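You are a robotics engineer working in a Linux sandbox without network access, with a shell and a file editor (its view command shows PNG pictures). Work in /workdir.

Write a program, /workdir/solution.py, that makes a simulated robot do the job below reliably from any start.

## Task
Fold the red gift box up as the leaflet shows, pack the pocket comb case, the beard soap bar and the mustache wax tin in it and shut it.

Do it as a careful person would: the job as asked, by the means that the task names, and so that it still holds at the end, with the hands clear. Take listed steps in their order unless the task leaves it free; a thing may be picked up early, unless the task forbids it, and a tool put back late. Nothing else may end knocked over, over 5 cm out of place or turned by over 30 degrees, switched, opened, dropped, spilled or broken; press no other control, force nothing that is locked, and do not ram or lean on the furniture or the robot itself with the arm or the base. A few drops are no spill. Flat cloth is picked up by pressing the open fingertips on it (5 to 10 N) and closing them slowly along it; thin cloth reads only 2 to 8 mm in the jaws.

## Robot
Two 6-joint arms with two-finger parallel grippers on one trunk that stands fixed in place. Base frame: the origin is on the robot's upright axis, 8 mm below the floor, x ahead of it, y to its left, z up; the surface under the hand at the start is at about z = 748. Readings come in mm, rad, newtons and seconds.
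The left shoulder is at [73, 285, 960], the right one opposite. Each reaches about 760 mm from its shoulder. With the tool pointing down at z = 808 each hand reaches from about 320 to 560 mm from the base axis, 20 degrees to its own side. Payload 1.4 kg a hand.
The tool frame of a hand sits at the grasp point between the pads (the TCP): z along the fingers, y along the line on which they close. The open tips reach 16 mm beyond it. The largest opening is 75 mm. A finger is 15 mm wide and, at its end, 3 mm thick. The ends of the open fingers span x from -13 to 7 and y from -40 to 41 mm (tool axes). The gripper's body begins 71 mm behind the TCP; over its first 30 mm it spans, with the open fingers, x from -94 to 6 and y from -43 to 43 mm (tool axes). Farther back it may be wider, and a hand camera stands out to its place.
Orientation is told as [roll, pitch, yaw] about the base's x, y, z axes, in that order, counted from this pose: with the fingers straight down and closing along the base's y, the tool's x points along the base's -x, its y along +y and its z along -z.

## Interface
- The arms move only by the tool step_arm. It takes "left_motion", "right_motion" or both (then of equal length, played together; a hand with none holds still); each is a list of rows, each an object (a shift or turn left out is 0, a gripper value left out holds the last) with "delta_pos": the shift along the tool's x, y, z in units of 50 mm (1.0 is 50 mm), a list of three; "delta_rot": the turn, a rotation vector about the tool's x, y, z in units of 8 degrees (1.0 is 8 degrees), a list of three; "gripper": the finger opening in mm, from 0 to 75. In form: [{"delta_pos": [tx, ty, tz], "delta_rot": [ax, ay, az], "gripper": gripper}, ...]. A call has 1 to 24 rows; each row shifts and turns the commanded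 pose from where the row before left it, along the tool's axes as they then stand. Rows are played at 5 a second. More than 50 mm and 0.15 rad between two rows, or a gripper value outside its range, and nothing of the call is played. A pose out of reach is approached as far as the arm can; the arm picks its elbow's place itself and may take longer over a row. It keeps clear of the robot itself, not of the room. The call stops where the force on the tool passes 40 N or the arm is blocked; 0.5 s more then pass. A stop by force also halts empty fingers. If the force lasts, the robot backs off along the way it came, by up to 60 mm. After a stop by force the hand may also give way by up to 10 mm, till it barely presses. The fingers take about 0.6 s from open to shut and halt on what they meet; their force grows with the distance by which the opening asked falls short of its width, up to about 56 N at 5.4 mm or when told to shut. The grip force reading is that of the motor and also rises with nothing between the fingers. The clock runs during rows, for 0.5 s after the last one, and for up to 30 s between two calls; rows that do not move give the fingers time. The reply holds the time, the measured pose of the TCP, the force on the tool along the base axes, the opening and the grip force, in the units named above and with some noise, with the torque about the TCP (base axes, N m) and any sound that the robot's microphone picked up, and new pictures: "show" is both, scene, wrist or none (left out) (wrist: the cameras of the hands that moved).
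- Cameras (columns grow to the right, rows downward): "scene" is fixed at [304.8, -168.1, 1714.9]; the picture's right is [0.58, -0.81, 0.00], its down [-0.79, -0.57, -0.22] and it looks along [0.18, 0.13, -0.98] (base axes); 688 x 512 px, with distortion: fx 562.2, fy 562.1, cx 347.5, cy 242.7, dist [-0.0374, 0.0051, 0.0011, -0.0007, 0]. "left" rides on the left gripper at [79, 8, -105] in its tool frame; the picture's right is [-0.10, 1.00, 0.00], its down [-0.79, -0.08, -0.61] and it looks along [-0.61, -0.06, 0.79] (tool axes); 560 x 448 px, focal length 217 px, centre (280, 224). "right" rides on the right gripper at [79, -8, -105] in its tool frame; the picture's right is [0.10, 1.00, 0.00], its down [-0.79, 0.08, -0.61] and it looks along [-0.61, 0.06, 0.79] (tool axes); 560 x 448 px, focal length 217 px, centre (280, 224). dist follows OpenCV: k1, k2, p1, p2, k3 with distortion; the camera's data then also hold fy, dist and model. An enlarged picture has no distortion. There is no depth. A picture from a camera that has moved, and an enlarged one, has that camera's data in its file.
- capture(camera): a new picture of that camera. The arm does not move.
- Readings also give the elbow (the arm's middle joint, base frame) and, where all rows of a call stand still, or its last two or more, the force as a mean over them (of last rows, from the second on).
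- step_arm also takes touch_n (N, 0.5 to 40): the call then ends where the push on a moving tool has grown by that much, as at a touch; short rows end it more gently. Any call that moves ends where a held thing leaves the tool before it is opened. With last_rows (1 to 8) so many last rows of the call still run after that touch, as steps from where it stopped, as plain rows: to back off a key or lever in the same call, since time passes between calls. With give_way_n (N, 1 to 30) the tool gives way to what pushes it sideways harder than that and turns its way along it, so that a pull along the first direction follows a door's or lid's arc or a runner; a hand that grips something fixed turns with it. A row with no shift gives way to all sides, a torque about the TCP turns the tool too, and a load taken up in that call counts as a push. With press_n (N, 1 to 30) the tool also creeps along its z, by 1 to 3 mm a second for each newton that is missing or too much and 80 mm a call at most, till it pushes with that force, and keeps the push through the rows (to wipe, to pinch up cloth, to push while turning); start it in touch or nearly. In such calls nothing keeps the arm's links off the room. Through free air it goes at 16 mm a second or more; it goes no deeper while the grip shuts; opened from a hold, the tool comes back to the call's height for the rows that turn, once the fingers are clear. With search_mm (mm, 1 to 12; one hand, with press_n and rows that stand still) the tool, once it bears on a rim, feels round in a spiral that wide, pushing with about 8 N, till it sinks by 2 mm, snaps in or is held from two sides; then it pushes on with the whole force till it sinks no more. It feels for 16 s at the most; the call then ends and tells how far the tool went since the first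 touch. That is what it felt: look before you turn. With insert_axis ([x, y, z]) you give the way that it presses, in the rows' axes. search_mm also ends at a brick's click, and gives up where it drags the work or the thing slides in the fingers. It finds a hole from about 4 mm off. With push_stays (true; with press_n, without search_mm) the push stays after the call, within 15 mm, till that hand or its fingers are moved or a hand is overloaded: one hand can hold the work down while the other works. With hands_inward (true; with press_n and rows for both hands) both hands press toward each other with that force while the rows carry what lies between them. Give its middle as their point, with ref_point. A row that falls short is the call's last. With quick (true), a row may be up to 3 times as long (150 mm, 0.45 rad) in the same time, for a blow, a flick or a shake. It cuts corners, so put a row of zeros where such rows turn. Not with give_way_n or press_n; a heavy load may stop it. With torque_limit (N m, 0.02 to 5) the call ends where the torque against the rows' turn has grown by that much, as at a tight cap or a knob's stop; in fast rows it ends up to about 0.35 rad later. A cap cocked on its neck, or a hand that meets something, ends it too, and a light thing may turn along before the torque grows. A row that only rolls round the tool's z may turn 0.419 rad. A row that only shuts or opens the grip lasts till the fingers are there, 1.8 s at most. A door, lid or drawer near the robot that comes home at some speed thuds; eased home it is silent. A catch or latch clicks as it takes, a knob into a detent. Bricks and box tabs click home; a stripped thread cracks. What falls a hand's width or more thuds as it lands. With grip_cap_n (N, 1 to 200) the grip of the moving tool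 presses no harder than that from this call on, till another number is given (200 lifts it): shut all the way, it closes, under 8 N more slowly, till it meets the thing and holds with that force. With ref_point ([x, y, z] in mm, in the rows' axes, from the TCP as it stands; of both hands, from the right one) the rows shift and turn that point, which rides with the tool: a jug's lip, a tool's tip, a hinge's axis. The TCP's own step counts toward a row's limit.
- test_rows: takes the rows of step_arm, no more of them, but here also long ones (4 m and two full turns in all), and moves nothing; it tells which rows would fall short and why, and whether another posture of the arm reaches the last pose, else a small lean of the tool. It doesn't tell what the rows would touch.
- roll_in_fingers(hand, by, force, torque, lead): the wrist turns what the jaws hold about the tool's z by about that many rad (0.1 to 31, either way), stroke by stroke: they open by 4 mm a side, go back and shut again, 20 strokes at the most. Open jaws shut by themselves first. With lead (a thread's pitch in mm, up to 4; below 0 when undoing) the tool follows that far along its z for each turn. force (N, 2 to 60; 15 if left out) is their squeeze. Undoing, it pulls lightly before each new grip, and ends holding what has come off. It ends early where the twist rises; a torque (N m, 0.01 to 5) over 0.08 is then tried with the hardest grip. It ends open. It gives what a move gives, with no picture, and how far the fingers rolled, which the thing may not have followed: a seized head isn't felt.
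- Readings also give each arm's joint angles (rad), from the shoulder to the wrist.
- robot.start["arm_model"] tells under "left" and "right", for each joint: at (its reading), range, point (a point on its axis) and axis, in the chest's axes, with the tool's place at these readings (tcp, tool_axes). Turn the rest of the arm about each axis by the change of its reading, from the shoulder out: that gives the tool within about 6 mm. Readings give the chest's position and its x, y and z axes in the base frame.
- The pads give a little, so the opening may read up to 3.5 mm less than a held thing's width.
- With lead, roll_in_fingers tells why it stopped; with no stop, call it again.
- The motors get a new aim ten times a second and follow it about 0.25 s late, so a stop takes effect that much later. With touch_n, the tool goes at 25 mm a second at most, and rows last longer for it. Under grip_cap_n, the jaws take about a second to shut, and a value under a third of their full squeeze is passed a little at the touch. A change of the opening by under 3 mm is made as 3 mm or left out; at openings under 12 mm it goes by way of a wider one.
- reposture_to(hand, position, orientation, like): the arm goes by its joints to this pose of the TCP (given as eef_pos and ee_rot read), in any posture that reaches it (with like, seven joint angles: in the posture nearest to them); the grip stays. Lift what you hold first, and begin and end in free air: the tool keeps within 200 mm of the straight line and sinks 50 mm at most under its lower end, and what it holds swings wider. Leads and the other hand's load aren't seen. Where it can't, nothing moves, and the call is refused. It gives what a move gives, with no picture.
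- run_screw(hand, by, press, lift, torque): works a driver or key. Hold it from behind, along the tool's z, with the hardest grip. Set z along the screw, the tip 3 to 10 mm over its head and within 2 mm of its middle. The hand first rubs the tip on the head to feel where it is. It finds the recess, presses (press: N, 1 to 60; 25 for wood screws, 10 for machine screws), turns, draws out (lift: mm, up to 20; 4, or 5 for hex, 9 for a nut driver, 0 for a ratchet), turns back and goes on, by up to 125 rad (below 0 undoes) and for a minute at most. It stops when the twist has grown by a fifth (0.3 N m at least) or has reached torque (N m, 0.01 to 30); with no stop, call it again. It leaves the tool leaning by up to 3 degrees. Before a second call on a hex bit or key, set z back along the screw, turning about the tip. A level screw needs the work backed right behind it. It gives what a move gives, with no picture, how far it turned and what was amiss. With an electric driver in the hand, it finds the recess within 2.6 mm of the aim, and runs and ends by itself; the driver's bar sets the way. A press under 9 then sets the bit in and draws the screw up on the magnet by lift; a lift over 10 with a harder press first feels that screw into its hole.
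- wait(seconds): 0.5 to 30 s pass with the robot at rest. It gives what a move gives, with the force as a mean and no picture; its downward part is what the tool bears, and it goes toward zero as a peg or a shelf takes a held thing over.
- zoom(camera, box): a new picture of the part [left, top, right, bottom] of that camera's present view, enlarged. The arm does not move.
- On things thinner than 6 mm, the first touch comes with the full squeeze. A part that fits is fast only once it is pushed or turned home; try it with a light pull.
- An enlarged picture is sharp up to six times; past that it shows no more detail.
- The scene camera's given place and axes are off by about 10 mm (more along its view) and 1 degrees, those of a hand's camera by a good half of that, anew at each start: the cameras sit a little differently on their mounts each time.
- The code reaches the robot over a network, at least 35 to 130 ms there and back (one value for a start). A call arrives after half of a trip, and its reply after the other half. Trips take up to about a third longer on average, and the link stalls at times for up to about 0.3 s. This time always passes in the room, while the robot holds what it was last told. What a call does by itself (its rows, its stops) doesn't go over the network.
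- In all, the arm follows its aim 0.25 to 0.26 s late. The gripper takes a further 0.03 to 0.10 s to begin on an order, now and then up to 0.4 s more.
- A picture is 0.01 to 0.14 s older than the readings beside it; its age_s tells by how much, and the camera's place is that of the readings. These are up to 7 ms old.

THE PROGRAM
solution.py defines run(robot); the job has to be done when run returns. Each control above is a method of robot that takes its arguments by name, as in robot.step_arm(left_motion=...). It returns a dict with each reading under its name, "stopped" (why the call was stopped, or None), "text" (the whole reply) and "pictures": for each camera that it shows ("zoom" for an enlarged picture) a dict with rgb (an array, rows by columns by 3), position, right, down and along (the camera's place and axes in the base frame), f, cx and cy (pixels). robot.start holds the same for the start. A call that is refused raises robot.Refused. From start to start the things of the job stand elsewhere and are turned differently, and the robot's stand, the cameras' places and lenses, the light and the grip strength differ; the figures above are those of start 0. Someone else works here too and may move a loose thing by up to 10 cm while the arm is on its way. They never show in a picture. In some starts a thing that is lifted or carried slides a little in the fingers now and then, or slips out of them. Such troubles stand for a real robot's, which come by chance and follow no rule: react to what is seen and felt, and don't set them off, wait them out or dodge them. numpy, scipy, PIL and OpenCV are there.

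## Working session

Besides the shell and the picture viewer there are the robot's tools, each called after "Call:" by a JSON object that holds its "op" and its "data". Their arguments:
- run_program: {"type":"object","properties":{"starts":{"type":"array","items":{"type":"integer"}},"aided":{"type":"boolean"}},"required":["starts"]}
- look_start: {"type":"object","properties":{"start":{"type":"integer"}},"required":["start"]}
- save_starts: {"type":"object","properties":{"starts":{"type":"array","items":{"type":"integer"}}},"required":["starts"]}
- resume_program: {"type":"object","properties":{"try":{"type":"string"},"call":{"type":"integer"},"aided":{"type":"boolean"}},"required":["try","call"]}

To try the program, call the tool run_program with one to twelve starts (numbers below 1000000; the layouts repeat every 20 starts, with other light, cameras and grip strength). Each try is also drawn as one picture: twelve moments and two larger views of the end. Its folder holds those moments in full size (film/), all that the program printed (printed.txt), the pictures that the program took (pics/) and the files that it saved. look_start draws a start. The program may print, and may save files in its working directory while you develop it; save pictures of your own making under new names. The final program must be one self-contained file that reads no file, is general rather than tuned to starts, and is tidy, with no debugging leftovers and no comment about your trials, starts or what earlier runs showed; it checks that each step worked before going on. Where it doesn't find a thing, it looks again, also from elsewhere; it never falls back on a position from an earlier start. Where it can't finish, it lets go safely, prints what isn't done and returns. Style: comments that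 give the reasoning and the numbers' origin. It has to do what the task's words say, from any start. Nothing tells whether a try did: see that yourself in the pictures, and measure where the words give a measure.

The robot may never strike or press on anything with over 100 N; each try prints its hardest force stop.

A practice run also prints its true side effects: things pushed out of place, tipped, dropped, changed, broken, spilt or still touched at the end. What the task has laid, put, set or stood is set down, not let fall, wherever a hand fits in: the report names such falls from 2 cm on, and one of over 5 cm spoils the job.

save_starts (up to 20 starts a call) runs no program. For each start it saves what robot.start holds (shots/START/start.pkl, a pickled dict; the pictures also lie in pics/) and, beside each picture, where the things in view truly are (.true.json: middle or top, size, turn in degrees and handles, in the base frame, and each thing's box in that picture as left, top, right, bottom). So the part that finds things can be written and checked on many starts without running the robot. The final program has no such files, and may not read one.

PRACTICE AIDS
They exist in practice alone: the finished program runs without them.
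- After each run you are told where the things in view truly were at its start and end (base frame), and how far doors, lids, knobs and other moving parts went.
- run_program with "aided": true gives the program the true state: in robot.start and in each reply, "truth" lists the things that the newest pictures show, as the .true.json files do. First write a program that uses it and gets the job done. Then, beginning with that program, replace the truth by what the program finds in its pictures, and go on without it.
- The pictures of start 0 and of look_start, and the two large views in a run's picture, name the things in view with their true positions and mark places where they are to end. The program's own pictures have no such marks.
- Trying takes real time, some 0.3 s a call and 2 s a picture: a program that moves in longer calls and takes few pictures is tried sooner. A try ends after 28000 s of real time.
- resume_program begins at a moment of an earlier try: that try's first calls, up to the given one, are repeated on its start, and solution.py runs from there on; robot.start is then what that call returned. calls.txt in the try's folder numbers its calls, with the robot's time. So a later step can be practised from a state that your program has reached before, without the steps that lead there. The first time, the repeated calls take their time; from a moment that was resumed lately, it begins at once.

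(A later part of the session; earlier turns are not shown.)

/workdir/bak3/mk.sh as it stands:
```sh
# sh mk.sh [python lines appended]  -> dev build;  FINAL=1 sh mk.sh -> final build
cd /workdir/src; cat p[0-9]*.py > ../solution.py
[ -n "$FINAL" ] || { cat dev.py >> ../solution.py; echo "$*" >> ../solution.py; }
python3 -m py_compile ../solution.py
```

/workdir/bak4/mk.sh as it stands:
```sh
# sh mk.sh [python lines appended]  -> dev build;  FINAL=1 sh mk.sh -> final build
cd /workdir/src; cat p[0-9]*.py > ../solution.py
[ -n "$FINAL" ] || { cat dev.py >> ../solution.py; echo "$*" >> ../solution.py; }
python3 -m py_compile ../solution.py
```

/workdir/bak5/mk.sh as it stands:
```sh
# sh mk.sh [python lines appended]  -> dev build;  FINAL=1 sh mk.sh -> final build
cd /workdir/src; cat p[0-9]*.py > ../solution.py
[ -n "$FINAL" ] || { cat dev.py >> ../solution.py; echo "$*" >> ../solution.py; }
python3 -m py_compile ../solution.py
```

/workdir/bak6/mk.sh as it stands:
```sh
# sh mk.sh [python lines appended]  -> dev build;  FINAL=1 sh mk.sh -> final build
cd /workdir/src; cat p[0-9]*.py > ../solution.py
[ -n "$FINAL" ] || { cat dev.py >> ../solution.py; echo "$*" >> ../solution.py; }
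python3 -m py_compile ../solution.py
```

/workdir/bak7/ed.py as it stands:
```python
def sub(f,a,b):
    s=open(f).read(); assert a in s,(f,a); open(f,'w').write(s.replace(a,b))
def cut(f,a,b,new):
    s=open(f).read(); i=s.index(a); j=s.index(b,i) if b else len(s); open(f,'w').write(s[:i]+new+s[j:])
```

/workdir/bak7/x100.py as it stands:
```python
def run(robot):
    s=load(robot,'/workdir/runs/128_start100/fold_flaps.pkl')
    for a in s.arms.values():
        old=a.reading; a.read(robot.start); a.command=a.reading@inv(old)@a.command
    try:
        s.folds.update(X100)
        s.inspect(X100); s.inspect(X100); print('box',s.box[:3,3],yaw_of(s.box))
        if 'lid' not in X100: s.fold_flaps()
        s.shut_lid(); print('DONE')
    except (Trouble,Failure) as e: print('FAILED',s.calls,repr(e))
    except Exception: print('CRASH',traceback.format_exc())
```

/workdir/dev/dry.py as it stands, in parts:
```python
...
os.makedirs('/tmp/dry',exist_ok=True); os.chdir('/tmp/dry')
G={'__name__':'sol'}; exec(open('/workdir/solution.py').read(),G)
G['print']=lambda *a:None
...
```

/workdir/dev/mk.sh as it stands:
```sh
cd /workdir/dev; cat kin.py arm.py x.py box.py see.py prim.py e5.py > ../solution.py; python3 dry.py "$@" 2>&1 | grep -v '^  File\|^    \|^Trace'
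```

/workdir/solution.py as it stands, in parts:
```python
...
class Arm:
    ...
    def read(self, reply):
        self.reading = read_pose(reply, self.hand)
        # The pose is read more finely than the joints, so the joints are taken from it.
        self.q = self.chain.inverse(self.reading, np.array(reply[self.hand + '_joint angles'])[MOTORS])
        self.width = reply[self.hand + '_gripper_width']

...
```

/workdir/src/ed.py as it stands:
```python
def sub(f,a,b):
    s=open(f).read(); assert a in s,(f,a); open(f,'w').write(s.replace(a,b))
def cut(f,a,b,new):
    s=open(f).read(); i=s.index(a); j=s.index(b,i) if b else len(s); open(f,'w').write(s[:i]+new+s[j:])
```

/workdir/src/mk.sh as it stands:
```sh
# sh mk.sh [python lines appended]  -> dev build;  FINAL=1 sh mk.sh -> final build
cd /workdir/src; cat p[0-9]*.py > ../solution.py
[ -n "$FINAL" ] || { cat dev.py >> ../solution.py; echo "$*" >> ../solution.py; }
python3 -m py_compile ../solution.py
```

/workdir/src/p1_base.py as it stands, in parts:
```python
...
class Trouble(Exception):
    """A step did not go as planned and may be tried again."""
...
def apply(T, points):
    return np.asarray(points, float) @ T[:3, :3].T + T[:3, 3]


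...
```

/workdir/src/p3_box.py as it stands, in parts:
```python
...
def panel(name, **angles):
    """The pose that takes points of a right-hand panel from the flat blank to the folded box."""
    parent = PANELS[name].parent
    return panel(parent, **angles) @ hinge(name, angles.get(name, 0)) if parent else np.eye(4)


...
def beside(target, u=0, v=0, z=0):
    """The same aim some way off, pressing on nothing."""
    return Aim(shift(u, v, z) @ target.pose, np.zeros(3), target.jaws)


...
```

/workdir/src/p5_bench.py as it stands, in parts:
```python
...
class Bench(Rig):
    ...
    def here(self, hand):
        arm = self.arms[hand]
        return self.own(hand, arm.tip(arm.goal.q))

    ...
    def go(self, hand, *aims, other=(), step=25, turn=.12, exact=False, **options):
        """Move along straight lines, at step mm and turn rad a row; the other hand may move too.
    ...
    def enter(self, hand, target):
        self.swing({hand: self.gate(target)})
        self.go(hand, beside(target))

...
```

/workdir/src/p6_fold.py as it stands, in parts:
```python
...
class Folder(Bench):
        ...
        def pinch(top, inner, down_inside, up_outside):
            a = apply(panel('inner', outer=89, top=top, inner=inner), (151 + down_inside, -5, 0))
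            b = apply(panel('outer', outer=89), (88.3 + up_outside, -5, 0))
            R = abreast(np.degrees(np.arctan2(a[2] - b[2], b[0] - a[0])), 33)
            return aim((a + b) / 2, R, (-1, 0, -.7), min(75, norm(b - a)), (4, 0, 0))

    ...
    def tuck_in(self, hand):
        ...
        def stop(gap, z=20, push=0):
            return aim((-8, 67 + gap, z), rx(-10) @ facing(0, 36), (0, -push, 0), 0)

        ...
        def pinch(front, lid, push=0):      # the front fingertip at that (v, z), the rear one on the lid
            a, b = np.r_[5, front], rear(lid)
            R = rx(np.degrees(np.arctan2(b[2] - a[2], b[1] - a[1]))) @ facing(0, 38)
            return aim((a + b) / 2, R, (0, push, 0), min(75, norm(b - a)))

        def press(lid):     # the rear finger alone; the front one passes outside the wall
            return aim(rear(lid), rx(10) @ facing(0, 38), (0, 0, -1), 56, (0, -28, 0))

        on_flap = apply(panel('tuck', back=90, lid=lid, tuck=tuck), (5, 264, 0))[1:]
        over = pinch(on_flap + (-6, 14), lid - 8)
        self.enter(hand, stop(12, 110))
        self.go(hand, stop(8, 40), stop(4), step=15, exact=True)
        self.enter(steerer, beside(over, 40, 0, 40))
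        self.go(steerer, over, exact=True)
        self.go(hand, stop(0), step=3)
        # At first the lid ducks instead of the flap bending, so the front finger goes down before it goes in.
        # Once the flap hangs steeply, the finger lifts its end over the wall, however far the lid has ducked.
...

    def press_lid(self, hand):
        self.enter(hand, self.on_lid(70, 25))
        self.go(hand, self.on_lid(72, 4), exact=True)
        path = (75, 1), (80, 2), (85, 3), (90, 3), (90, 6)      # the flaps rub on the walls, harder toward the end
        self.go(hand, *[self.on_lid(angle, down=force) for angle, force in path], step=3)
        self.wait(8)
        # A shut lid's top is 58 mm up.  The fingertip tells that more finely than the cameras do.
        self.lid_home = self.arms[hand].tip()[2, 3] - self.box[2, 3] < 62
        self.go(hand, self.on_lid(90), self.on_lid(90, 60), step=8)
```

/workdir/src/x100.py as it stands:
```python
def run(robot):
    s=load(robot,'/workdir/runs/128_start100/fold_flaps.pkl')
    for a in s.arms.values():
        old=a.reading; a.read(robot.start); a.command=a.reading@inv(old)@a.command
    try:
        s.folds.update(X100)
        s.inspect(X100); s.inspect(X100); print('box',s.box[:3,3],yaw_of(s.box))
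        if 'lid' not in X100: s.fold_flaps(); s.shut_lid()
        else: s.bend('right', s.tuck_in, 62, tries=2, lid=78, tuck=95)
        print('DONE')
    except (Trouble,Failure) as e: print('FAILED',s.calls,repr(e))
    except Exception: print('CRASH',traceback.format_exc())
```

```bash
cd /workdir/runs/$(ls /workdir/runs | sort -n | tail -1); pwd; cat o.txt; grep  "tuck_in:\(24\|3\)" trace.txt | cut -c1-150; cd /workdir/src;  sh mk.sh "RESUME=('128_start106','fold_flaps')"
```

```text
/workdir/runs/133_start36
967 lower_lid r mv[ 0 -3  0] sh0.71 l=52 Rw=105(99) tk=61
998 tuck_in r Lw=90(98) l=85 Rw=90(99) tk=89
1013 press_lid r mv[-3  5 -3] Lw=90(98) l=85 Rw=90(99)
1027 press_lid r mv[-4  4  0] Lw=90(98) l=85 Rw=90(99)
1042 press_lid r mv[-3  2  0] Lw=90(98) l=85 Rw=90(99)
FAILED 1042 Failure('could not press the lid home') ['shut_lid:2139', 'until:2003']
real 208 s
981 tuck_in:24 L[  3.5 -32.8 123.5] g75 F[-1  1  1] 
983 tuck_in:31 L[  2.9 -36.   94.9] g75 F[-1  1  0] R[-7.1 63.2 17. ] g0 F[-1  3  0]  l=61 tk=83
984 tuck_in:31 L[  1.7 -33.4  96.6] g64 F[ 1 -1  1] R[-7.1 63.2 17. ] g0 F[0 2 0]  tk=90
985 tuck_in:31 L[  1.9 -23.9 101.9] g54 F[ 1 -3  1] R[-7.1 63.4 17. ] g0 F[ 0  3 -1]  l=55 tk=108
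986 tuck_in:31 L[  2.9 -23.3 101.6] g41 F[ 2 -5  1] R[-7.3 64.  17.3] g0 F[1 5 0]  l=53 tk=114
987 tuck_in:31 L[  4.3 -25.3  93.5] g41 F[ 2 -2  2] R[-7.4 64.  17.6] g0 F[0 5 0]  l=59
988 tuck_in:31 L[  4.2 -28.9  85.6] g38 F[ 1 -2  2] R[-7.3 64.8 17.3] g0 F[0 2 0] box[-1.3  1.1 -1.7] l=64
989 tuck_in:31 L[  3.9 -30.8  78. ] g37 F[ 1 -3  2] R[-7.3 64.8 17.3] g0 F[0 3 1] box[-1.3  1.1 -1.7] l=70
990 tuck_in:32 L[  2.1 -42.1  81.3] g54 F[ 2 -1  1] R[-7.4 66.  17.6] g0 F[ 0  1 -1] box[-1.3  1.1 -1.7] tk=102
991 tuck_in:33 L[  2.5 -44.6  66.3] g54 F[1 0 3] box[-1.2  1.1 -1.7] l=83 tk=96
992 tuck_in:34 L[  4.8 -47.1 120.9] g54 F[0 0 0] R[ -8.7  80.9 104.3] g0 F[ 0  0 -2] box[-1.3  1.1 -1.7]
```

Call:
{"op": "resume_program", "data": {"try": "128_start106", "call": 988, "aided": true}}

```text
start 106: the program ran to its end; ended at 1800 s after 58 calls; force stops 0; side effects: gift box lid is still touched; gift box flap is still touched; picture: runs/134_start106/film.png
truly, at the start (base frame, mm): red gift box middle [292.0, -52.0, 738.0], turned -46.0 degrees; pocket comb case middle [551.0, -173.0, 745.0], turned 141.0 degrees; red gift box inside top [295.0, -49.0, 739.0], turned -46.0 degrees; beard soap bar middle [529.0, -365.0, 747.0], turned -5.0 degrees; mustache wax tin middle [248.0, 356.0, 746.0], turned -156.0 degrees; red gift box right front ear middle [309.0, -190.0, 738.0], turned to -0.0 degrees (shut 90.0, open 0.0); red gift box left back ear middle [276.0, 85.0, 738.0], turned to 0.0 degrees (shut 90.0, open 0.0); red gift box left lid wing middle [345.0, 139.0, 738.0], turned to 0.0 degrees (shut 90.0, open 0.0); red gift box right wall top middle [396.0, -159.0, 738.0], turned to 0.0 degrees (shut 90.0, open 0.0); red gift box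 right outer wall middle [374.0, -137.0, 738.0], turned to -0.0 degrees (shut 90.0, open 0.0); red gift box right inner wall middle [417.0, -182.0, 738.0], turned to 0.0 degrees (shut 90.0, open 0.0); red gift box back wall middle [354.0, 7.0, 738.0], turned to -0.0 degrees (shut 90.0, open 0.0); red gift box lid middle [414.0, 65.0, 738.0], turned to -0.0 degrees (shut 90.0, open 0.0); red gift box left outer wall middle [211.0, 33.0, 738.0], turned to -0.0 degrees (shut 90.0, open 0.0); red gift box right back ear middle [429.0, -74.0, 738.0], turned to 0.0 degrees (shut 90.0, open 0.0); red gift box front wall middle [231.0, -111.0, 738.0], turned to 0.0 degrees (shut 90.0, open 0.0)
truly, at the end (base frame, mm): red gift box middle [292.0, 236.0, 762.0], turned -74.0 degrees; pocket comb case middle [283.0, 215.0, 772.0], turned -74.0 degrees; red gift box inside top [296.0, 237.0, 764.0], turned -74.0 degrees; beard soap bar middle [329.0, 213.0, 783.0], turned 107.0 degrees; mustache wax tin middle [299.0, 290.0, 775.0], turned 136.0 degrees; red gift box tuck flap middle [314.0, 273.0, 935.0], turned to 93.8 degrees (shut 90.0, open 0.0); red gift box lid middle [336.0, 270.0, 881.0], turned to -13.7 degrees (shut 90.0, open 0.0); red gift box left lid wing middle [294.0, 341.0, 871.0], turned to 89.3 degrees (shut 90.0, open 0.0); red gift box right lid wing middle [338.0, 189.0, 898.0], turned to 89.8 degrees (shut 90.0, open 0.0); red gift box back wall middle [340.0, 256.0, 799.0], turned to 89.4 degrees (shut 90.0, open 0.0); red gift box left wall top middle [257.0, 324.0, 803.0], turned to 96.2 degrees (shut 90.0, open 0.0); red gift box left back ear middle [293.0, 330.0, 779.0], turned to 89.5 degrees (shut 90.0, open 0.0); red gift box right wall top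 middle [305.0, 161.0, 833.0], turned to 95.6 degrees (shut 90.0, open 0.0); red gift box left inner wall middle [264.0, 319.0, 776.0], turned to 84.0 degrees (shut 90.0, open 0.0); red gift box left outer wall middle [262.0, 323.0, 775.0], turned to 89.6 degrees (shut 90.0, open 0.0); red gift box right back ear middle [341.0, 167.0, 809.0], turned to 89.5 degrees (shut 90.0, open 0.0)
truly, parts that move: red gift box right front ear turns from 90 (shut) to 0 (open) degrees: -0 at the start, -31.7 to 156.7 on the way, 89.5 at the end; red gift box left back ear turns from 90 (shut) to 0 (open) degrees: 0 at the start, -27.6 to 160.7 on the way, 89.5 at the end; red gift box left lid wing turns from 90 (shut) to 0 (open) degrees: 0 at the start, -0.2 to 151.3 on the way, 89.3 at the end; red gift box right wall top turns from 90 (shut) to 0 (open) degrees: 0 at the start, -0.2 to 103.5 on the way, 95.6 at the end; red gift box right outer wall turns from 90 (shut) to 0 (open) degrees: -0 at the start, -0.9 to 90.5 on the way, 89.6 at the end; red gift box right inner wall turns from 90 (shut) to 0 (open) degrees: 0 at the start, 0 to 109 on the way, 84.3 at the end; red gift box back wall turns from 90 (shut) to 0 (open) degrees: -0 at the start, -0 to 152.3 on the way, 89.4 at the end; red gift box lid turns from 90 (shut) to 0 (open) degrees: -0 at the start, -13.7 to 78 on the way, -13.7 at the end
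```

```bash
cd /workdir/runs/$(ls /workdir/runs | sort -n | tail -1); pwd; cat o.txt; grep  "tuck_in:\(24\|3\)" trace.txt | cut -c1-150
```

```text
/workdir/runs/134_start106
1010 lower_lid r sh0.71 Lw=84(89) l=51 Rw=84(90) tk=74
1045 tuck_in r err[252.2  30.7 -16.9] sh0.21 l=51(-14) tk=74(94)
FAILED 1045 Failure('the box cannot be made out any more') ['shut_lid:2139', 'until:2005', 'attempt:2132', 'bend:2020', 'until:2010', 'inspect:2220', 'inspect:1221']
real 166 s
1024 tuck_in:24 L[  5.4 -31.9 118.2] g74 F[ 0  1 -2] 
1026 tuck_in:31 L[  4.9 -36.2  93.6] g74 F[0 1 1] R[-6.2 63.  17.9] g0 F[-1  2  0] 
1027 tuck_in:31 L[  2.6 -28.3  99.9] g62 F[-1 -2  1] R[-6.3 62.9 17.9] g0 F[-1  2  0]  l=44 tk=87
1028 tuck_in:31 L[  1.  -12.8 112. ] g53 F[ 0 -1  1] R[-6.  62.9 17.6] g0 F[0 1 0] box[ 2.8 -1.8  0.7] l=32 tk=103
1029 tuck_in:31 L[  1.   -5.1 117.1] g50 F[ 1 -4  3] R[-5.4 60.6 16.7] g0 F[0 1 0] box[ 3.1 -4.7  1.2] l=25 tk=110
1030 tuck_in:31 L[  0.8  -7.3 112.3] g50 F[-1 -1  3] R[-5.4 59.9 16.7] g0 F[-1  2  0] box[ 3.1 -4.8  1.2] l=31 tk=112
1031 tuck_in:31 L[ -0.5 -12.3 106.4] g50 F[ 2 -2  5] R[-5.2 61.4 16.6] g0 F[0 1 0] box[ 3.6 -3.8  1.4] l=37
1032 tuck_in:31 L[ -0.8 -14.1 101.5] g50 F[ 1 -2  5] R[-5.6 63.  16.7] g0 F[0 0 1] box[ 3.8 -3.8  1.5] l=43 tk=110
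1033 tuck_in:32 L[ -8.4 -13.9 107.7] g57 F[2 0 6] R[-3.7 67.3 17.2] g0 F[ 1 -1  0] box[10.8 -6.5  2.8] l=27 tk=99
1034 tuck_in:33 L[ -9.9 -10.8  94.8] g57 F[1 0 5] box[11.9 -6.9  3.7] l=31 tk=110
  !! 1035 tuck_in:34 stopped in row 5 (left hand): the held thing left the tool
1036 tuck_in:34 L[  8.3 -49.7 125.3] g56 F[ 0 -1  0] R[ -6.3  82.1 106.4] g0 F[ 0  0 -1] box[ -5.4 -60.7   2.3] l=16 tk=92
```

```bash
cd /workdir/src; cat > e.py <<'EOF'
from ed import *
cut('p6_fold.py', "        on_flap = apply(panel('tuck'", "    def press_lid", """        _, end, height = apply(panel('tuck', back=90, lid=lid, tuck=tuck), (5, 275.6, 0))
        over = pinch((end + 8, height + 23), lid - 8)
        self.enter(hand, stop(12, 110))
        self.go(hand, stop(8, 40), stop(4), step=15, exact=True)
        self.enter(steerer, beside(over, 40, 0, 40))
        self.go(steerer, over, exact=True)
        self.go(hand, stop(0), step=3)
        # At first the lid ducks instead of the flap bending, so the front finger goes down before it goes in.
        # Once the flap hangs steeply, the finger rises to carry its end over the wall.
        path = [(end + 11, 84, 51, 0), (end + 21, 85, 51, 1), (-44, 91, 50, 1), (-37, 95, 50, 1.5),
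                (-41, 86, 55, 2), (-43, 78, 61, 1.5), (-45, 69, 69, 1.5)]
        try:
            for v, z, angle, push in path:
                self.go(steerer, pinch((v, z), angle, push), other=[stop(0, push=max(1, push))], step=2, turn=.05)
                if self.arms[steerer].width > self.arms[steerer].goal.jaws + 7:
                    raise Trouble('the lid has slid up between the jaws')
            self.go(steerer, press(74), other=[stop(0)], step=3, turn=.05)
            self.go(steerer, press(86), step=3)
        finally:        # wide open, the jaws cannot take the box along
            loose = self.here(steerer)._replace(jaws=75)
            self.go(steerer, *[loose] * 3, beside(loose, z=60), other=[stop(10), stop(15, 108)])

""")
EOF
python3 e.py; sh mk.sh "RESUME=('128_start106','fold_flaps')"
```

```text
(no output)
```

Call:
{"op": "resume_program", "data": {"try": "128_start106", "call": 988, "aided": true}}

```text
start 106: the program ran to its end; ended at 1823 s after 70 calls; force stops 0; side effects: none; picture: runs/135_start106/film.png
truly, at the start (base frame, mm): red gift box middle [292.0, -52.0, 738.0], turned -46.0 degrees; pocket comb case middle [551.0, -173.0, 745.0], turned 141.0 degrees; red gift box inside top [295.0, -49.0, 739.0], turned -46.0 degrees; beard soap bar middle [529.0, -365.0, 747.0], turned -5.0 degrees; mustache wax tin middle [248.0, 356.0, 746.0], turned -156.0 degrees; red gift box right front ear middle [309.0, -190.0, 738.0], turned to -0.0 degrees (shut 90.0, open 0.0); red gift box left back ear middle [276.0, 85.0, 738.0], turned to 0.0 degrees (shut 90.0, open 0.0); red gift box left lid wing middle [345.0, 139.0, 738.0], turned to 0.0 degrees (shut 90.0, open 0.0); red gift box right wall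 top middle [396.0, -159.0, 738.0], turned to 0.0 degrees (shut 90.0, open 0.0); red gift box right outer wall middle [374.0, -137.0, 738.0], turned to -0.0 degrees (shut 90.0, open 0.0); red gift box right inner wall middle [417.0, -182.0, 738.0], turned to 0.0 degrees (shut 90.0, open 0.0); red gift box back wall middle [354.0, 7.0, 738.0], turned to -0.0 degrees (shut 90.0, open 0.0); red gift box lid middle [414.0, 65.0, 738.0], turned to -0.0 degrees (shut 90.0, open 0.0); red gift box left outer wall middle [211.0, 33.0, 738.0], turned to -0.0 degrees (shut 90.0, open 0.0); red gift box right back ear middle [429.0, -74.0, 738.0], turned to 0.0 degrees (shut 90.0, open 0.0); red gift box front wall middle [231.0, -111.0, 738.0], turned to 0.0 degrees (shut 90.0, open 0.0)
truly, at the end (base frame, mm): red gift box middle [394.0, 5.0, 738.0], turned -91.0 degrees; pocket comb case middle [378.0, -15.0, 747.0], turned -95.0 degrees; beard soap bar middle [420.0, -31.0, 749.0], turned 88.0 degrees; red gift box left wall top middle [395.0, 91.0, 796.0], turned to 96.3 degrees (shut 90.0, open 0.0); red gift box right wall top middle [393.0, -82.0, 796.0], turned to 95.6 degrees (shut 90.0, open 0.0); red gift box left outer wall middle [395.0, 93.0, 767.0], turned to 89.6 degrees (shut 90.0, open 0.0); red gift box right outer wall middle [393.0, -84.0, 767.0], turned to 89.6 degrees (shut 90.0, open 0.0); red gift box left lid wing middle [394.0, 85.0, 772.0], turned to 89.4 degrees (shut 90.0, open 0.0); red gift box left inner wall middle [395.0, 88.0, 767.0], turned to 83.9 degrees (shut 90.0, open 0.0); red gift box right lid wing middle [393.0, -75.0, 772.0], turned to 89.9 degrees (shut 90.0, open 0.0); red gift box right inner wall middle [393.0, -79.0,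 767.0], turned to 84.3 degrees (shut 90.0, open 0.0); red gift box lid middle [394.0, 5.0, 794.0], turned to 91.0 degrees (shut 90.0, open 0.0); red gift box front wall middle [338.0, 5.0, 767.0], turned to 89.3 degrees (shut 90.0, open 0.0); red gift box tuck flap middle [340.0, 5.0, 766.0], turned to 88.6 degrees (shut 90.0, open 0.0); red gift box back wall middle [450.0, 4.0, 767.0], turned to 91.1 degrees (shut 90.0, open 0.0)
truly, parts that move: red gift box right front ear turns from 90 (shut) to 0 (open) degrees: -0 at the start, -0 to -0 on the way, -0 at the end; red gift box left back ear turns from 90 (shut) to 0 (open) degrees: 0 at the start, 0 to 90 on the way, 90 at the end; red gift box left lid wing turns from 90 (shut) to 0 (open) degrees: 0 at the start, 0 to 89.4 on the way, 89.4 at the end; red gift box right wall top turns from 90 (shut) to 0 (open) degrees: 0 at the start, 0 to 95.7 on the way, 95.6 at the end; red gift box right outer wall turns from 90 (shut) to 0 (open) degrees: -0 at the start, -0 to 89.6 on the way, 89.6 at the end; red gift box right inner wall turns from 90 (shut) to 0 (open) degrees: 0 at the start, 0 to 84.4 on the way, 84.3 at the end; red gift box back wall turns from 90 (shut) to 0 (open) degrees: -0 at the start, -0 to 91.3 on the way, 91.1 at the end; red gift box lid turns from 90 (shut) to 0 (open) degrees: -0 at the start, -0 to 91 on the way, 91 at the end
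```

```bash
cd /workdir/runs/$(ls /workdir/runs | sort -n | tail -1); pwd; cat o.txt; grep  "tuck_in:\(24\|3\)" trace.txt | cut -c1-150; cd /workdir/src; sh mk.sh "RESUME=('128_start106','fold_flaps')"; python3 - <<'EOF'
# force a miss on the first attempt, to try the way out of a wedge
s=open('/workdir/solution.py').read()
s=s.replace("        over = pinch((end + 8,","        if not hasattr(self,'missed'): self.missed=1; end-=10\n        over = pinch((end + 8,")
open('/workdir/solution.py','w').write(s)
EOF
```

```text
/workdir/runs/135_start106
1015 lower_lid r sh0.70 l=50 Rw=84(90) tk=74
1045 tuck_in r l=88 tk=87(95)
1057 press_lid r l=90
-- shut_lid 1057
DONE
real 162 s
1028 tuck_in:24 L[  3.5 -30.  122.5] g70 F[ 0  2 -1] 
1030 tuck_in:32 L[  5.4 -33.9  95.4] g67 F[-1  1  0] R[-6.4 62.9 17.2] g0 F[-1  2  0]  l=58 tk=92
1031 tuck_in:32 L[  5.7 -26.7  97.7] g56 F[-1 -1  0] R[-6.4 62.9 17.2] g0 F[-2  2 -1]  l=55 tk=108
1032 tuck_in:32 L[  5.6 -24.4  98.6] g48 F[ 1 -2  0] R[-6.4 62.9 17.2] g0 F[-1  2  0]  l=52 tk=114
1033 tuck_in:32 L[  5.8 -19.1 101.4] g40 F[ 2 -3  0] R[-6.4 62.7 17.1] g0 F[2 1 0]  l=49 tk=124
1034 tuck_in:32 L[  6.1 -16.6  99.6] g40 F[1 0 2] R[-6.5 62.6 17.3] g0 F[0 4 0]  l=51 tk=130
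1035 tuck_in:32 L[  5.3 -24.1  89.6] g40 F[-1  0  1] R[-6.4 62.7 17.3] g0 F[ 0  2 -1]  l=57 tk=125
1036 tuck_in:32 L[  5.8 -25.4  83.1] g35 F[ 0 -1  1] R[-6.3 62.4 17.3] g0 F[0 1 0]  l=62 tk=129
1037 tuck_in:35 L[  5.1 -46.3  77.6] g57 F[0 0 1] R[-6.  64.3 17.5] g0 F[0 1 0]  l=73 tk=102
1038 tuck_in:36 L[  5.1 -48.8  64.1] g57 F[-1  0  2]  l=84 tk=95
1039 tuck_in:39 L[  7.2 -51.1 120. ] g75 F[-1  0 -1] R[ -8.7  80.4 104.8] g0 F[ 0 -1 -1] 
```

Call:
{"op": "resume_program", "data": {"try": "128_start106", "call": 988, "aided": true}}

```text
start 106: the program ran to its end; ended at 1823 s after 71 calls; force stops 0; side effects: none; picture: runs/136_start106/film.png
truly, at the start (base frame, mm): red gift box middle [292.0, -52.0, 738.0], turned -46.0 degrees; pocket comb case middle [551.0, -173.0, 745.0], turned 141.0 degrees; red gift box inside top [295.0, -49.0, 739.0], turned -46.0 degrees; beard soap bar middle [529.0, -365.0, 747.0], turned -5.0 degrees; mustache wax tin middle [248.0, 356.0, 746.0], turned -156.0 degrees; red gift box right front ear middle [309.0, -190.0, 738.0], turned to -0.0 degrees (shut 90.0, open 0.0); red gift box left back ear middle [276.0, 85.0, 738.0], turned to 0.0 degrees (shut 90.0, open 0.0); red gift box left lid wing middle [345.0, 139.0, 738.0], turned to 0.0 degrees (shut 90.0, open 0.0); red gift box right wall top middle [396.0, -159.0, 738.0], turned to 0.0 degrees (shut 90.0, open 0.0); red gift box right outer wall middle [374.0, -137.0, 738.0], turned to -0.0 degrees (shut 90.0, open 0.0); red gift box right inner wall middle [417.0, -182.0, 738.0], turned to 0.0 degrees (shut 90.0, open 0.0); red gift box back wall middle [354.0, 7.0, 738.0], turned to -0.0 degrees (shut 90.0, open 0.0); red gift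 box lid middle [414.0, 65.0, 738.0], turned to -0.0 degrees (shut 90.0, open 0.0); red gift box left outer wall middle [211.0, 33.0, 738.0], turned to -0.0 degrees (shut 90.0, open 0.0); red gift box right back ear middle [429.0, -74.0, 738.0], turned to 0.0 degrees (shut 90.0, open 0.0); red gift box front wall middle [231.0, -111.0, 738.0], turned to 0.0 degrees (shut 90.0, open 0.0)
truly, at the end (base frame, mm): pocket comb case middle [379.0, -16.0, 747.0], turned -95.0 degrees; beard soap bar middle [421.0, -32.0, 749.0], turned 88.0 degrees; red gift box left wall top middle [396.0, 90.0, 796.0], turned to 96.3 degrees (shut 90.0, open 0.0); red gift box right wall top middle [394.0, -82.0, 796.0], turned to 95.6 degrees (shut 90.0, open 0.0); red gift box left outer wall middle [396.0, 92.0, 767.0], turned to 89.6 degrees (shut 90.0, open 0.0); red gift box right outer wall middle [394.0, -85.0, 767.0], turned to 89.6 degrees (shut 90.0, open 0.0); red gift box left lid wing middle [395.0, 84.0, 772.0], turned to 89.4 degrees (shut 90.0, open 0.0); red gift box left inner wall middle [396.0, 88.0, 767.0], turned to 84.0 degrees (shut 90.0, open 0.0); red gift box right lid wing middle [393.0, -76.0, 772.0], turned to 89.9 degrees (shut 90.0, open 0.0); red gift box right inner wall middle [394.0, -80.0, 767.0], turned to 84.3 degrees (shut 90.0, open 0.0); red gift box lid middle [395.0, 4.0, 794.0], turned to 91.1 degrees (shut 90.0, open 0.0); red gift box front wall middle [339.0, 4.0, 767.0], turned to 89.3 degrees (shut 90.0, open 0.0); red gift box tuck flap middle [341.0, 4.0, 766.0], turned to 88.5 degrees (shut 90.0, open 0.0); red gift box back wall middle [451.0, 3.0, 767.0], turned to 91.1 degrees (shut 90.0, open 0.0)
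truly, parts that move: red gift box right front ear turns from 90 (shut) to 0 (open) degrees: -0 at the start, -0 to -0 on the way, -0 at the end; red gift box left back ear turns from 90 (shut) to 0 (open) degrees: 0 at the start, 0 to 90.1 on the way, 89.9 at the end; red gift box left lid wing turns from 90 (shut) to 0 (open) degrees: 0 at the start, 0 to 89.4 on the way, 89.4 at the end; red gift box right wall top turns from 90 (shut) to 0 (open) degrees: 0 at the start, 0 to 95.7 on the way, 95.6 at the end; red gift box right outer wall turns from 90 (shut) to 0 (open) degrees: -0 at the start, -0 to 89.6 on the way, 89.6 at the end; red gift box right inner wall turns from 90 (shut) to 0 (open) degrees: 0 at the start, 0 to 84.4 on the way, 84.3 at the end; red gift box back wall turns from 90 (shut) to 0 (open) degrees: -0 at the start, -0 to 91.3 on the way, 91.1 at the end; red gift box lid turns from 90 (shut) to 0 (open) degrees: -0 at the start, -0 to 91.1 on the way, 91.1 at the end
```

```bash
cd /workdir/runs/$(ls /workdir/runs | sort -n | tail -1); pwd; cat o.txt; grep  "tuck_in:\(2[45]\|3\|4\)\|back_off\|withdraw" trace.txt | cut -c1-150
```

```text
/workdir/runs/136_start106
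1012 lower_lid r sh0.67 Lw=84(89) l=50 Rw=84(90) tk=74
1043 tuck_in r l=88 tk=87(95)
1058 press_lid r sh0.72 l=90
-- shut_lid 1058
DONE
real 161 s
1008 withdraw:6 R[226.7   9.9 153. ] g0 F[ 0 -1  0] 
1021 tuck_in:24 L[ 44.5 -32.9 157. ] g74 F[ 1 -2  0] 
1026 tuck_in:25 L[  3.9 -34.  122. ] g74 F[ 0 -1  0] 
1028 tuck_in:33 L[  6.1 -36.1  96.6] g74 F[-1  1  0] R[-6.4 62.6 18.2] g0 F[0 2 1]  l=56 tk=86
1029 tuck_in:33 L[  5.1 -28.6  99.5] g65 F[-1 -1  1] R[-6.4 62.7 18.3] g0 F[0 2 0]  tk=99
1030 tuck_in:33 L[  5.3 -23.7  98.8] g48 F[ 0 -2  1] R[-6.5 62.8 18.3] g0 F[0 1 1]  l=52 tk=114
1031 tuck_in:33 L[  5.2 -18.6 101.5] g41 F[ 1 -3  1] R[-6.6 62.5 18.3] g0 F[0 2 0]  l=48 tk=124
1032 tuck_in:33 L[  5.2 -16.5  99.5] g41 F[-1 -1  2] R[-6.6 62.3 18.2] g0 F[0 3 0]  l=51 tk=130
1033 tuck_in:33 L[  4.6 -23.6  89.8] g41 F[ 0 -1  2] R[-6.6 62.5 18.2] g0 F[-1  3  0]  l=58 tk=126
1034 tuck_in:33 L[  4.5 -25.1  83.3] g37 F[-1 -2  1] R[-6.5 62.4 18.2] g0 F[0 1 0]  l=62 tk=128
1035 tuck_in:36 L[  4.3 -45.7  78. ] g54 F[ 1 -2  0] R[-6.1 64.3 18.1] g0 F[0 0 0]  l=73 tk=102
1036 tuck_in:37 L[  5.1 -47.6  64.4] g54 F[0 1 2]  l=84 tk=95
1037 tuck_in:40 L[  6.4 -50.5 120.5] g75 F[ 0  0 -2] R[ -8.1  80.5 105.6] g0 F[ 1  0 -1] 
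1038 withdraw:6 L[221.3 -52.2 132.1] g75 F[ 0  0 -1] 
1039 withdraw:6 R[225.3  59.7 117.4] g0 F[-1  3  0] 
1054 withdraw:6 R[226.3 -32.3 135.8] g0 F[ 0  0 -1] 
```

```bash
cd /workdir; sed -i 's/end-=10/end-=20/' solution.py
```

```text
(no output)
```

Call:
{"op": "resume_program", "data": {"try": "128_start106", "call": 988, "aided": true}}

```text
start 106: the program ran to its end; ended at 1872 s after 109 calls; force stops 0; side effects: none; picture: runs/137_start106/film.png
truly, at the start (base frame, mm): red gift box middle [292.0, -52.0, 738.0], turned -46.0 degrees; pocket comb case middle [551.0, -173.0, 745.0], turned 141.0 degrees; red gift box inside top [295.0, -49.0, 739.0], turned -46.0 degrees; beard soap bar middle [529.0, -365.0, 747.0], turned -5.0 degrees; mustache wax tin middle [248.0, 356.0, 746.0], turned -156.0 degrees; red gift box right front ear middle [309.0, -190.0, 738.0], turned to -0.0 degrees (shut 90.0, open 0.0); red gift box left back ear middle [276.0, 85.0, 738.0], turned to 0.0 degrees (shut 90.0, open 0.0); red gift box left lid wing middle [345.0, 139.0, 738.0], turned to 0.0 degrees (shut 90.0, open 0.0); red gift box right wall top middle [396.0, -159.0, 738.0], turned to 0.0 degrees (shut 90.0, open 0.0); red gift box right outer wall middle [374.0, -137.0, 738.0], turned to -0.0 degrees (shut 90.0, open 0.0); red gift box right inner wall middle [417.0, -182.0, 738.0], turned to 0.0 degrees (shut 90.0, open 0.0); red gift box back wall middle [354.0, 7.0, 738.0], turned to -0.0 degrees (shut 90.0, open 0.0); red gift box lid middle [414.0, 65.0, 738.0], turned to -0.0 degrees (shut 90.0, open 0.0); red gift box left outer wall middle [211.0, 33.0, 738.0], turned to -0.0 degrees (shut 90.0, open 0.0); red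 gift box right back ear middle [429.0, -74.0, 738.0], turned to 0.0 degrees (shut 90.0, open 0.0); red gift box front wall middle [231.0, -111.0, 738.0], turned to 0.0 degrees (shut 90.0, open 0.0)
truly, at the end (base frame, mm): red gift box middle [386.0, 0.0, 738.0], turned -91.0 degrees; pocket comb case middle [370.0, -19.0, 747.0], turned -95.0 degrees; beard soap bar middle [412.0, -36.0, 749.0], turned 87.0 degrees; mustache wax tin middle [415.0, 44.0, 756.0], turned 120.0 degrees; red gift box right lid wing middle [388.0, -80.0, 827.0], turned to 89.9 degrees (shut 90.0, open 0.0); red gift box left lid wing middle [391.0, 80.0, 827.0], turned to 89.4 degrees (shut 90.0, open 0.0); red gift box right wall top middle [385.0, -86.0, 796.0], turned to 95.6 degrees (shut 90.0, open 0.0); red gift box left wall top middle [388.0, 86.0, 796.0], turned to 96.3 degrees (shut 90.0, open 0.0); red gift box right outer wall middle [384.0, -88.0, 767.0], turned to 89.6 degrees (shut 90.0, open 0.0); red gift box right inner wall middle [385.0, -84.0, 767.0], turned to 84.3 degrees (shut 90.0, open 0.0); red gift box left outer wall middle [388.0, 89.0, 767.0], turned to 89.6 degrees (shut 90.0, open 0.0); red gift box left inner wall middle [388.0, 84.0, 767.0], turned to 84.0 degrees (shut 90.0, open 0.0); red gift box tuck flap middle [348.0, 1.0, 877.0], turned to 61.8 degrees (shut 90.0, open 0.0); red gift box lid middle [407.0, 0.0, 839.0], turned to 38.4 degrees (shut 90.0, open 0.0); red gift box front wall middle [330.0, 1.0, 767.0], turned to 89.6 degrees (shut 90.0, open 0.0); red gift box back wall middle [442.0, -1.0, 767.0], turned to 90.4 degrees (shut 90.0, open 0.0)
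truly, parts that move: red gift box right front ear turns from 90 (shut) to 0 (open) degrees: -0 at the start, -0 to -0 on the way, -0 at the end; red gift box left back ear turns from 90 (shut) to 0 (open) degrees: 0 at the start, 0 to 90 on the way, 90 at the end; red gift box left lid wing turns from 90 (shut) to 0 (open) degrees: 0 at the start, 0 to 89.4 on the way, 89.4 at the end; red gift box right wall top turns from 90 (shut) to 0 (open) degrees: 0 at the start, 0 to 95.7 on the way, 95.6 at the end; red gift box right outer wall turns from 90 (shut) to 0 (open) degrees: -0 at the start, -0 to 89.6 on the way, 89.6 at the end; red gift box right inner wall turns from 90 (shut) to 0 (open) degrees: 0 at the start, 0 to 84.4 on the way, 84.3 at the end; red gift box back wall turns from 90 (shut) to 0 (open) degrees: -0 at the start, -0 to 91.3 on the way, 90.4 at the end; red gift box lid turns from 90 (shut) to 0 (open) degrees: -0 at the start, -0 to 77.2 on the way, 38.4 at the end
```

```bash
cd /workdir/runs/$(ls /workdir/runs | sort -n | tail -1); pwd; cat o.txt; grep  "tuck_in:\(25\|3\|4\)\|back_off" trace.txt | sed 's/R\[[^]]*\] g0 F\[[^]]*\]//' | cut -c1-150; cd src; sh mk.sh "X100=dict(tuck=63,lid=50)"; cat x100.py >> ../solution.py; python3 -m py_compile ../solution.py
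```

```text
/workdir/runs/137_start106
1015 lower_lid r sh0.70 l=50 Rw=84(90) tk=74
fold the lid: the lid has slid up between the jaws
1041 tuck_in r mv[ 2 -5  0] sh0.71 l=39 tk=61
  !! 1053 tuck_in:25 left hand out of reach, approached as far as the arm can: row 1 (row 1: the arm would meet the other arm; short by 8.0 mm and 0.017 rad)
fold the lid: a pose was out of reach
  !! 1054 back_off:13 left hand out of reach, approached as far as the arm can: row 1 (row 1: the arm would meet the other arm; short by 10.0 mm and 0.017 rad)
  !! 1055 back_off:13 left hand out of reach, approached as far as the arm can: row 1 (row 1: the arm would meet the other arm; short by 11.0 mm and 0.035 rad)
  !! 1056 back_off:13 left hand out of reach, approached as far as the arm can: row 1 (row 1: the arm would meet the other arm; short by 13.0 mm and 0.035 rad)
1063 tuck_in r sh0.70 l=39 tk=61
  !! 1070 tuck_in:25 left hand out of reach, approached as far as the arm can: row 3 (row 3: the arm would meet the other arm; short by 6.0 mm and 0.0 rad)
fold the lid: a pose was out of reach
1078 tuck_in r l=40 tk=61
  !! 1087 tuck_in:25 left hand out of reach, approached as far as the arm can: row 1 (row 1: the arm would meet the other arm; short by 7.0 mm and 0.017 rad)
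fold the lid: a pose was out of reach
  !! 1088 back_off:13 left hand out of reach, approached as far as the arm can: row 1 (row 1: the arm would meet the other arm; short by 12.0 mm and 0.035 rad)
1096 tuck_in r sh0.72 l=40 tk=61
FAILED 1096 Failure('could not fold the lid') ['shut_lid:2145', 'until:2011', 'attempt:2138', 'bend:2026', 'until:2009']
real 177 s
1027 tuck_in:25 L[  5.  -37.9 121. ] g74 F[-1  1  0] 
1029 tuck_in:33 L[  4.4 -40.7  97.7] g74 F[0 1 0]   l=49
1030 tuck_in:33 L[  4.1 -31.4 101.2] g74 F[0 1 0]   l=47
1031 tuck_in:33 L[  0.5  -9.5 113.7] g51 F[-1  0  2]  box[ 2.2 -5.2  0.3] l=28 tk=108
1032 tuck_in:33 L[  0.3  -7.5 114.9] g51 F[ 1 -3  2]  box[ 2.5 -5.2 -0.1]
1033 tuck_in:40 L[  6.4 -21.1 156.8] g74 F[ 0  0 -1]  box[ 2.4 -5.3  0.2] l=31 tk=55
1034 back_off:13 L[ 35.3 -40.  207. ] g74 F[-1 -1 -2] box[ 2.5 -5.4  0. ] l=38 tk=62
1035 back_off:13 R[ 19.8  87.8 163.3] g10 F[ 1 -4 -1] box[ 2.5 -5.2 -0.1]
  !! 1053 tuck_in:25 left hand out of reach, approached as far as the arm can: row 1 (row 1: the arm would meet the other arm; short by 8.0 mm and 0.0
  !! 1054 back_off:13 left hand out of reach, approached as far as the arm can: row 1 (row 1: the arm would meet the other arm; short by 10.0 mm and 0
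  !! 1055 back_off:13 left hand out of reach, approached as far as the arm can: row 1 (row 1: the arm would meet the other arm; short by 11.0 mm and 0
  !! 1056 back_off:13 left hand out of reach, approached as far as the arm can: row 1 (row 1: the arm would meet the other arm; short by 13.0 mm and 0
1057 back_off:13 R[24.8 76.6 64.2] g10 F[ 0  3 -3] 
  !! 1070 tuck_in:25 left hand out of reach, approached as far as the arm can: row 3 (row 3: the arm would meet the other arm; short by 6.0 mm and 0.0
1071 back_off:13 L[ 35.6 -11.6 196.6] g75 F[ 0 -1 -1] 
1072 back_off:13 R[21.3 75.9 70.7] g10 F[-1 -1 -1] 
  !! 1087 tuck_in:25 left hand out of reach, approached as far as the arm can: row 1 (row 1: the arm would meet the other arm; short by 7.0 mm and 0.0
  !! 1088 back_off:13 left hand out of reach, approached as far as the arm can: row 1 (row 1: the arm would meet the other arm; short by 12.0 mm and 0
1089 back_off:13 L[ 15.7 -22.1 183.7] g75 F[ 0 -1 -1] 
1090 back_off:13 R[20.5 76.4 70.4] g10 F[ 0  0 -1] bash: cd: src: No such file or directory
sh: mk.sh: No such file or directory
cat: x100.py: No such file or directory
```

Call:
{"op": "resume_program", "data": {"try": "127_start100", "call": 1443, "aided": true}}

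```text
start 100: the program ran to its end; ended at 3105 s after 191 calls; force stops 0; side effects: none; picture: runs/138_start100/film.png
truly, at the start (base frame, mm): red gift box middle [396.0, -114.0, 745.0], turned -63.0 degrees; pocket comb case middle [626.0, -272.0, 752.0], turned -112.0 degrees; red gift box inside top [400.0, -112.0, 746.0], turned -63.0 degrees; beard soap bar middle [349.0, -385.0, 754.0], turned 56.0 degrees; mustache wax tin middle [573.0, 156.0, 753.0], turned 122.0 degrees; red gift box left wall top middle [330.0, 19.0, 745.0], turned to 0.0 degrees (shut 90.0, open 0.0); red gift box left inner wall middle [316.0, 47.0, 745.0], turned to 0.0 degrees (shut 90.0, open 0.0); red gift box left front ear middle [272.0, -52.0, 745.0], turned to -0.0 degrees (shut 90.0, open 0.0); red gift box left outer wall middle [344.0, -9.0, 745.0], turned to -0.0 degrees (shut 90.0, open 0.0); red gift box right front ear middle [371.0, -250.0, 745.0], turned to -0.0 degrees (shut 90.0, open 0.0); red gift box left back ear middle [421.0, 22.0, 745.0], turned to 0.0 degrees (shut 90.0, open 0.0); red gift box right wall top middle [462.0, -247.0, 745.0], turned to 0.0 degrees (shut 90.0, open 0.0); red gift box right outer wall middle [448.0, -219.0, 745.0], turned to -0.0 degrees (shut 90.0, open 0.0); red gift box front wall middle [320.0, -152.0, 745.0], turned to 0.0 degrees (shut 90.0, open 0.0); red gift box right inner wall middle [476.0, -275.0, 745.0], turned to 0.0 degrees (shut 90.0, open 0.0); red gift box back wall middle [472.0, -76.0, 745.0], turned to -0.0 degrees (shut 90.0, open 0.0)
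truly, at the end (base frame, mm): pocket comb case middle [392.0, 5.0, 754.0], turned -108.0 degrees; beard soap bar middle [432.0, -28.0, 756.0], turned 69.0 degrees; red gift box left wall top middle [452.0, 92.0, 803.0], turned to 95.7 degrees (shut 90.0, open 0.0); red gift box right wall top middle [387.0, -68.0, 803.0], turned to 95.6 degrees (shut 90.0, open 0.0); red gift box left outer wall middle [453.0, 94.0, 775.0], turned to 89.6 degrees (shut 90.0, open 0.0); red gift box left lid wing middle [449.0, 86.0, 780.0], turned to 88.9 degrees (shut 90.0, open 0.0); red gift box left inner wall middle [451.0, 89.0, 774.0], turned to 83.8 degrees (shut 90.0, open 0.0); red gift box right outer wall middle [386.0, -70.0, 775.0], turned to 89.6 degrees (shut 90.0, open 0.0); red gift box right inner wall middle [388.0, -65.0, 774.0], turned to 83.7 degrees (shut 90.0, open 0.0); red gift box right lid wing middle [389.0, -62.0, 780.0], turned to 91.1 degrees (shut 90.0, open 0.0); red gift box front wall middle [367.0, 33.0, 774.0], turned to 89.7 degrees (shut 90.0, open 0.0); red gift box tuck flap middle [369.0, 32.0, 773.0], turned to 88.1 degrees (shut 90.0, open 0.0); red gift box lid middle [420.0, 12.0, 801.0], turned to 91.4 degrees (shut 90.0, open 0.0); red gift box back wall middle [471.0, -9.0, 774.0], turned to 90.7 degrees (shut 90.0, open 0.0)
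truly, parts that move: red gift box left wall top turns from 90 (shut) to 0 (open) degrees: 0 at the start, 0 to 96 on the way, 95.7 at the end; red gift box left inner wall turns from 90 (shut) to 0 (open) degrees: 0 at the start, 0 to 84 on the way, 83.8 at the end; red gift box left front ear turns from 90 (shut) to 0 (open) degrees: -0 at the start, -0 to 89.5 on the way, 89.5 at the end; red gift box left outer wall turns from 90 (shut) to 0 (open) degrees: -0 at the start, -0 to 89.6 on the way, 89.6 at the end; red gift box right front ear turns from 90 (shut) to 0 (open) degrees: -0 at the start, -0 to 89.5 on the way, 89.5 at the end; red gift box left back ear turns from 90 (shut) to 0 (open) degrees: 0 at the start, 0 to 0 on the way, 0 at the end; red gift box right wall top turns from 90 (shut) to 0 (open) degrees: 0 at the start, 0 to 95.7 on the way, 95.6 at the end; red gift box right outer wall turns from 90 (shut) to 0 (open) degrees: -0 at the start, -0 to 89.6 on the way, 89.6 at the end
```

```bash
cd /workdir/runs/$(ls /workdir/runs | sort -n | tail -1); pwd; cat o.txt; grep  "tuck_in:\(24\|3\|4\)\|back_off" trace.txt | sed 's/R\[[^]]*\] g0 F\[[^]]*\]//' | cut -c1-150
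```

```text
/workdir/runs/138_start100
1019 lower_lid r mv[-18  23  -7] err[-32.6  -5.3   1.6] sh0.55 Lw=106(89) l=58 tk=50(59)
1053 tuck_in r mv[-1 -1 -4] err[-32.1  -7.9   1.5] sh0.53 l=58 tk=61(68)
1087 tuck_in r mv[17 -3 -3] err[-12.1  -8.5   1.1] sh0.56 l=58 tk=63(68)
1121 tuck_in r mv[ 5 -6 -2] err[ -5.2 -11.4   1.5] sh0.51 l=90(85) tk=84(94)
1139 press_lid r mv[-6 -1 -1] err[ -7.9 -12.5   1.6] sh0.51 l=90
1158 press_lid r mv[-6  0 -1] err[ -7.2 -13.3   1.6] sh0.50 l=90
1177 press_lid r mv[-6  3 -1] err[ -6.7 -11.1   1.2] sh0.54 l=90
FAILED 1177 Failure('could not press the lid home') ['shut_lid:2145', 'until:2009']
real 390 s
1028 tuck_in:24 L[ 34.2 -42.5 163.8] g75 F[1 0 0] box[32.5 -0.5 -3.3]
1035 tuck_in:33 L[  0.2 -46.7 102.5] g75 F[-1  1  1]  box[32.5 -1.9 -3.5] l=59 tk=67
1036 tuck_in:33 L[ -0.5 -40.1 103.5] g75 F[ 1 -2  1]  box[32.5 -1.9 -3.5] tk=73
1037 tuck_in:33 L[ -0.9 -29.9 100.2] g48 F[ 1 -2  1]  box[32.3 -1.9 -3.8] l=65 tk=99
1038 tuck_in:33 L[ -0.6 -31.1  99.5] g41 F[ 1 -6  2]  box[31.9 -0.2 -4.6]
1039 tuck_in:33 L[  1.1 -33.1  92. ] g41 F[ 1 -4  3]  box[31.9 -0.2 -4.6] l=69 tk=97
1040 tuck_in:33 L[  1.3 -33.2  89.5] g41 F[ 2 -4  3]  box[31.2  2.2 -5.5] l=71
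1041 tuck_in:33 L[  1.8 -36.1  81.4] g37 F[ 2 -3  3]  box[31.1  2.9 -5.9] l=75 tk=93
1042 tuck_in:36 L[ -1.9 -46.2  83.9] g57 F[ 0 -1  0]  box[31.2  3.8 -5.8] tk=69
1043 tuck_in:37 L[ -0.6 -47.6  70.5] g57 F[0 1 2] box[30.8  3.3 -5.6] l=84
1044 tuck_in:40 L[ -0.7 -47.5 126.8] g75 F[-1  0 -1]  box[30.8  3.3 -5.6] l=55
1062 tuck_in:24 L[ 36.1 -34.5 157.9] g73 F[-1 -1  1] box[32.   1.3 -2.6]
1069 tuck_in:33 L[  2.  -39.2 100.9] g73 F[0 1 0]  box[32.   1.3 -2.6] l=60 tk=73
1070 tuck_in:33 L[  1.8 -30.1 102.5] g66 F[0 2 0]  box[32.   1.3 -2.6] tk=86
1071 tuck_in:33 L[  1.5 -28.2 102. ] g48 F[ 1 -1  0]  box[31.6  1.2 -3.1] l=64 tk=99
1072 tuck_in:33 L[  2.8 -29.5 101. ] g41 F[ 0 -4  1]  box[30.9  2.1 -3.7]
1073 tuck_in:33 L[  4.5 -30.8  94.5] g41 F[ 1 -2  2]  box[30.4  2.2 -4.1] l=68
1074 tuck_in:33 L[  4.1 -32.8  91.1] g41 F[ 2 -2  1]  box[30.4  3.4 -4.8] l=70 tk=96
1075 tuck_in:33 L[  4.2 -35.9  82.7] g38 F[ 2 -3  2]  box[30.6  4.  -4.7] l=75 tk=93
1076 tuck_in:36 L[  0.  -47.9  83.1] g55 F[ 1 -3  1]  box[30.6  4.  -4.7] tk=69
1077 tuck_in:37 L[  1.1 -49.9  69. ] g55 F[0 0 2] box[30.6  4.  -4.7] l=85
1078 tuck_in:40 L[  1.2 -49.9 124.4] g75 F[ 1 -1 -1]  box[30.6  4.  -4.7] l=55
1096 tuck_in:24 L[ 40.5 -33.8 155.3] g72 F[-1 -2 -1] box[12.2  7.3 -1.5]
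1103 tuck_in:33 L[  3.5 -38.4 100.1] g72 F[-1  1  0]  box[12.4  4.6 -2.5] l=60 tk=74
1104 tuck_in:33 L[  3.3 -31.9 101.7] g64 F[0 0 0]  box[12.6  4.7 -2.6] l=56 tk=88
1105 tuck_in:33 L[  2.3 -27.3 103.9] g49 F[ 1 -1  1]  box[12.6  4.7 -2.7] l=60 tk=98
1106 tuck_in:33 L[  2.3 -21.5 106.8] g41 F[ 0 -3  0]  box[12.6  4.7 -2.7] l=56 tk=113
1107 tuck_in:33 L[  5.8 -21.1 102.5] g41 F[0 0 1]  box[11.3  4.9 -3.6] l=59 tk=116
1108 tuck_in:33 L[  4.5 -27.3  95.5] g41 F[ 0 -1  1]  box[11.1  4.9 -3.7] l=64 tk=110
1109 tuck_in:33 L[  5.  -31.5  86.7] g37 F[ 0 -1  1]  box[11.1  4.9 -3.7] l=69 tk=107
1110 tuck_in:36 L[  2.1 -46.8  83.2] g57 F[ 0 -1  0]  box[11.3  4.9 -3.7] l=75 tk=101
1111 tuck_in:37 L[  2.3 -49.3  69.3] g57 F[0 1 2] box[11.3  4.9 -3.7] l=85 tk=94
1112 tuck_in:40 L[  4.  -49.3 124. ] g75 F[ 0 -1 -1]  box[11.2  4.9 -3.7]
1178 back_off:13 L[ 219.5 -193.2  220. ] g10 F[-2 -1 -1] box[ 6.9 10.9 -1.2]
```

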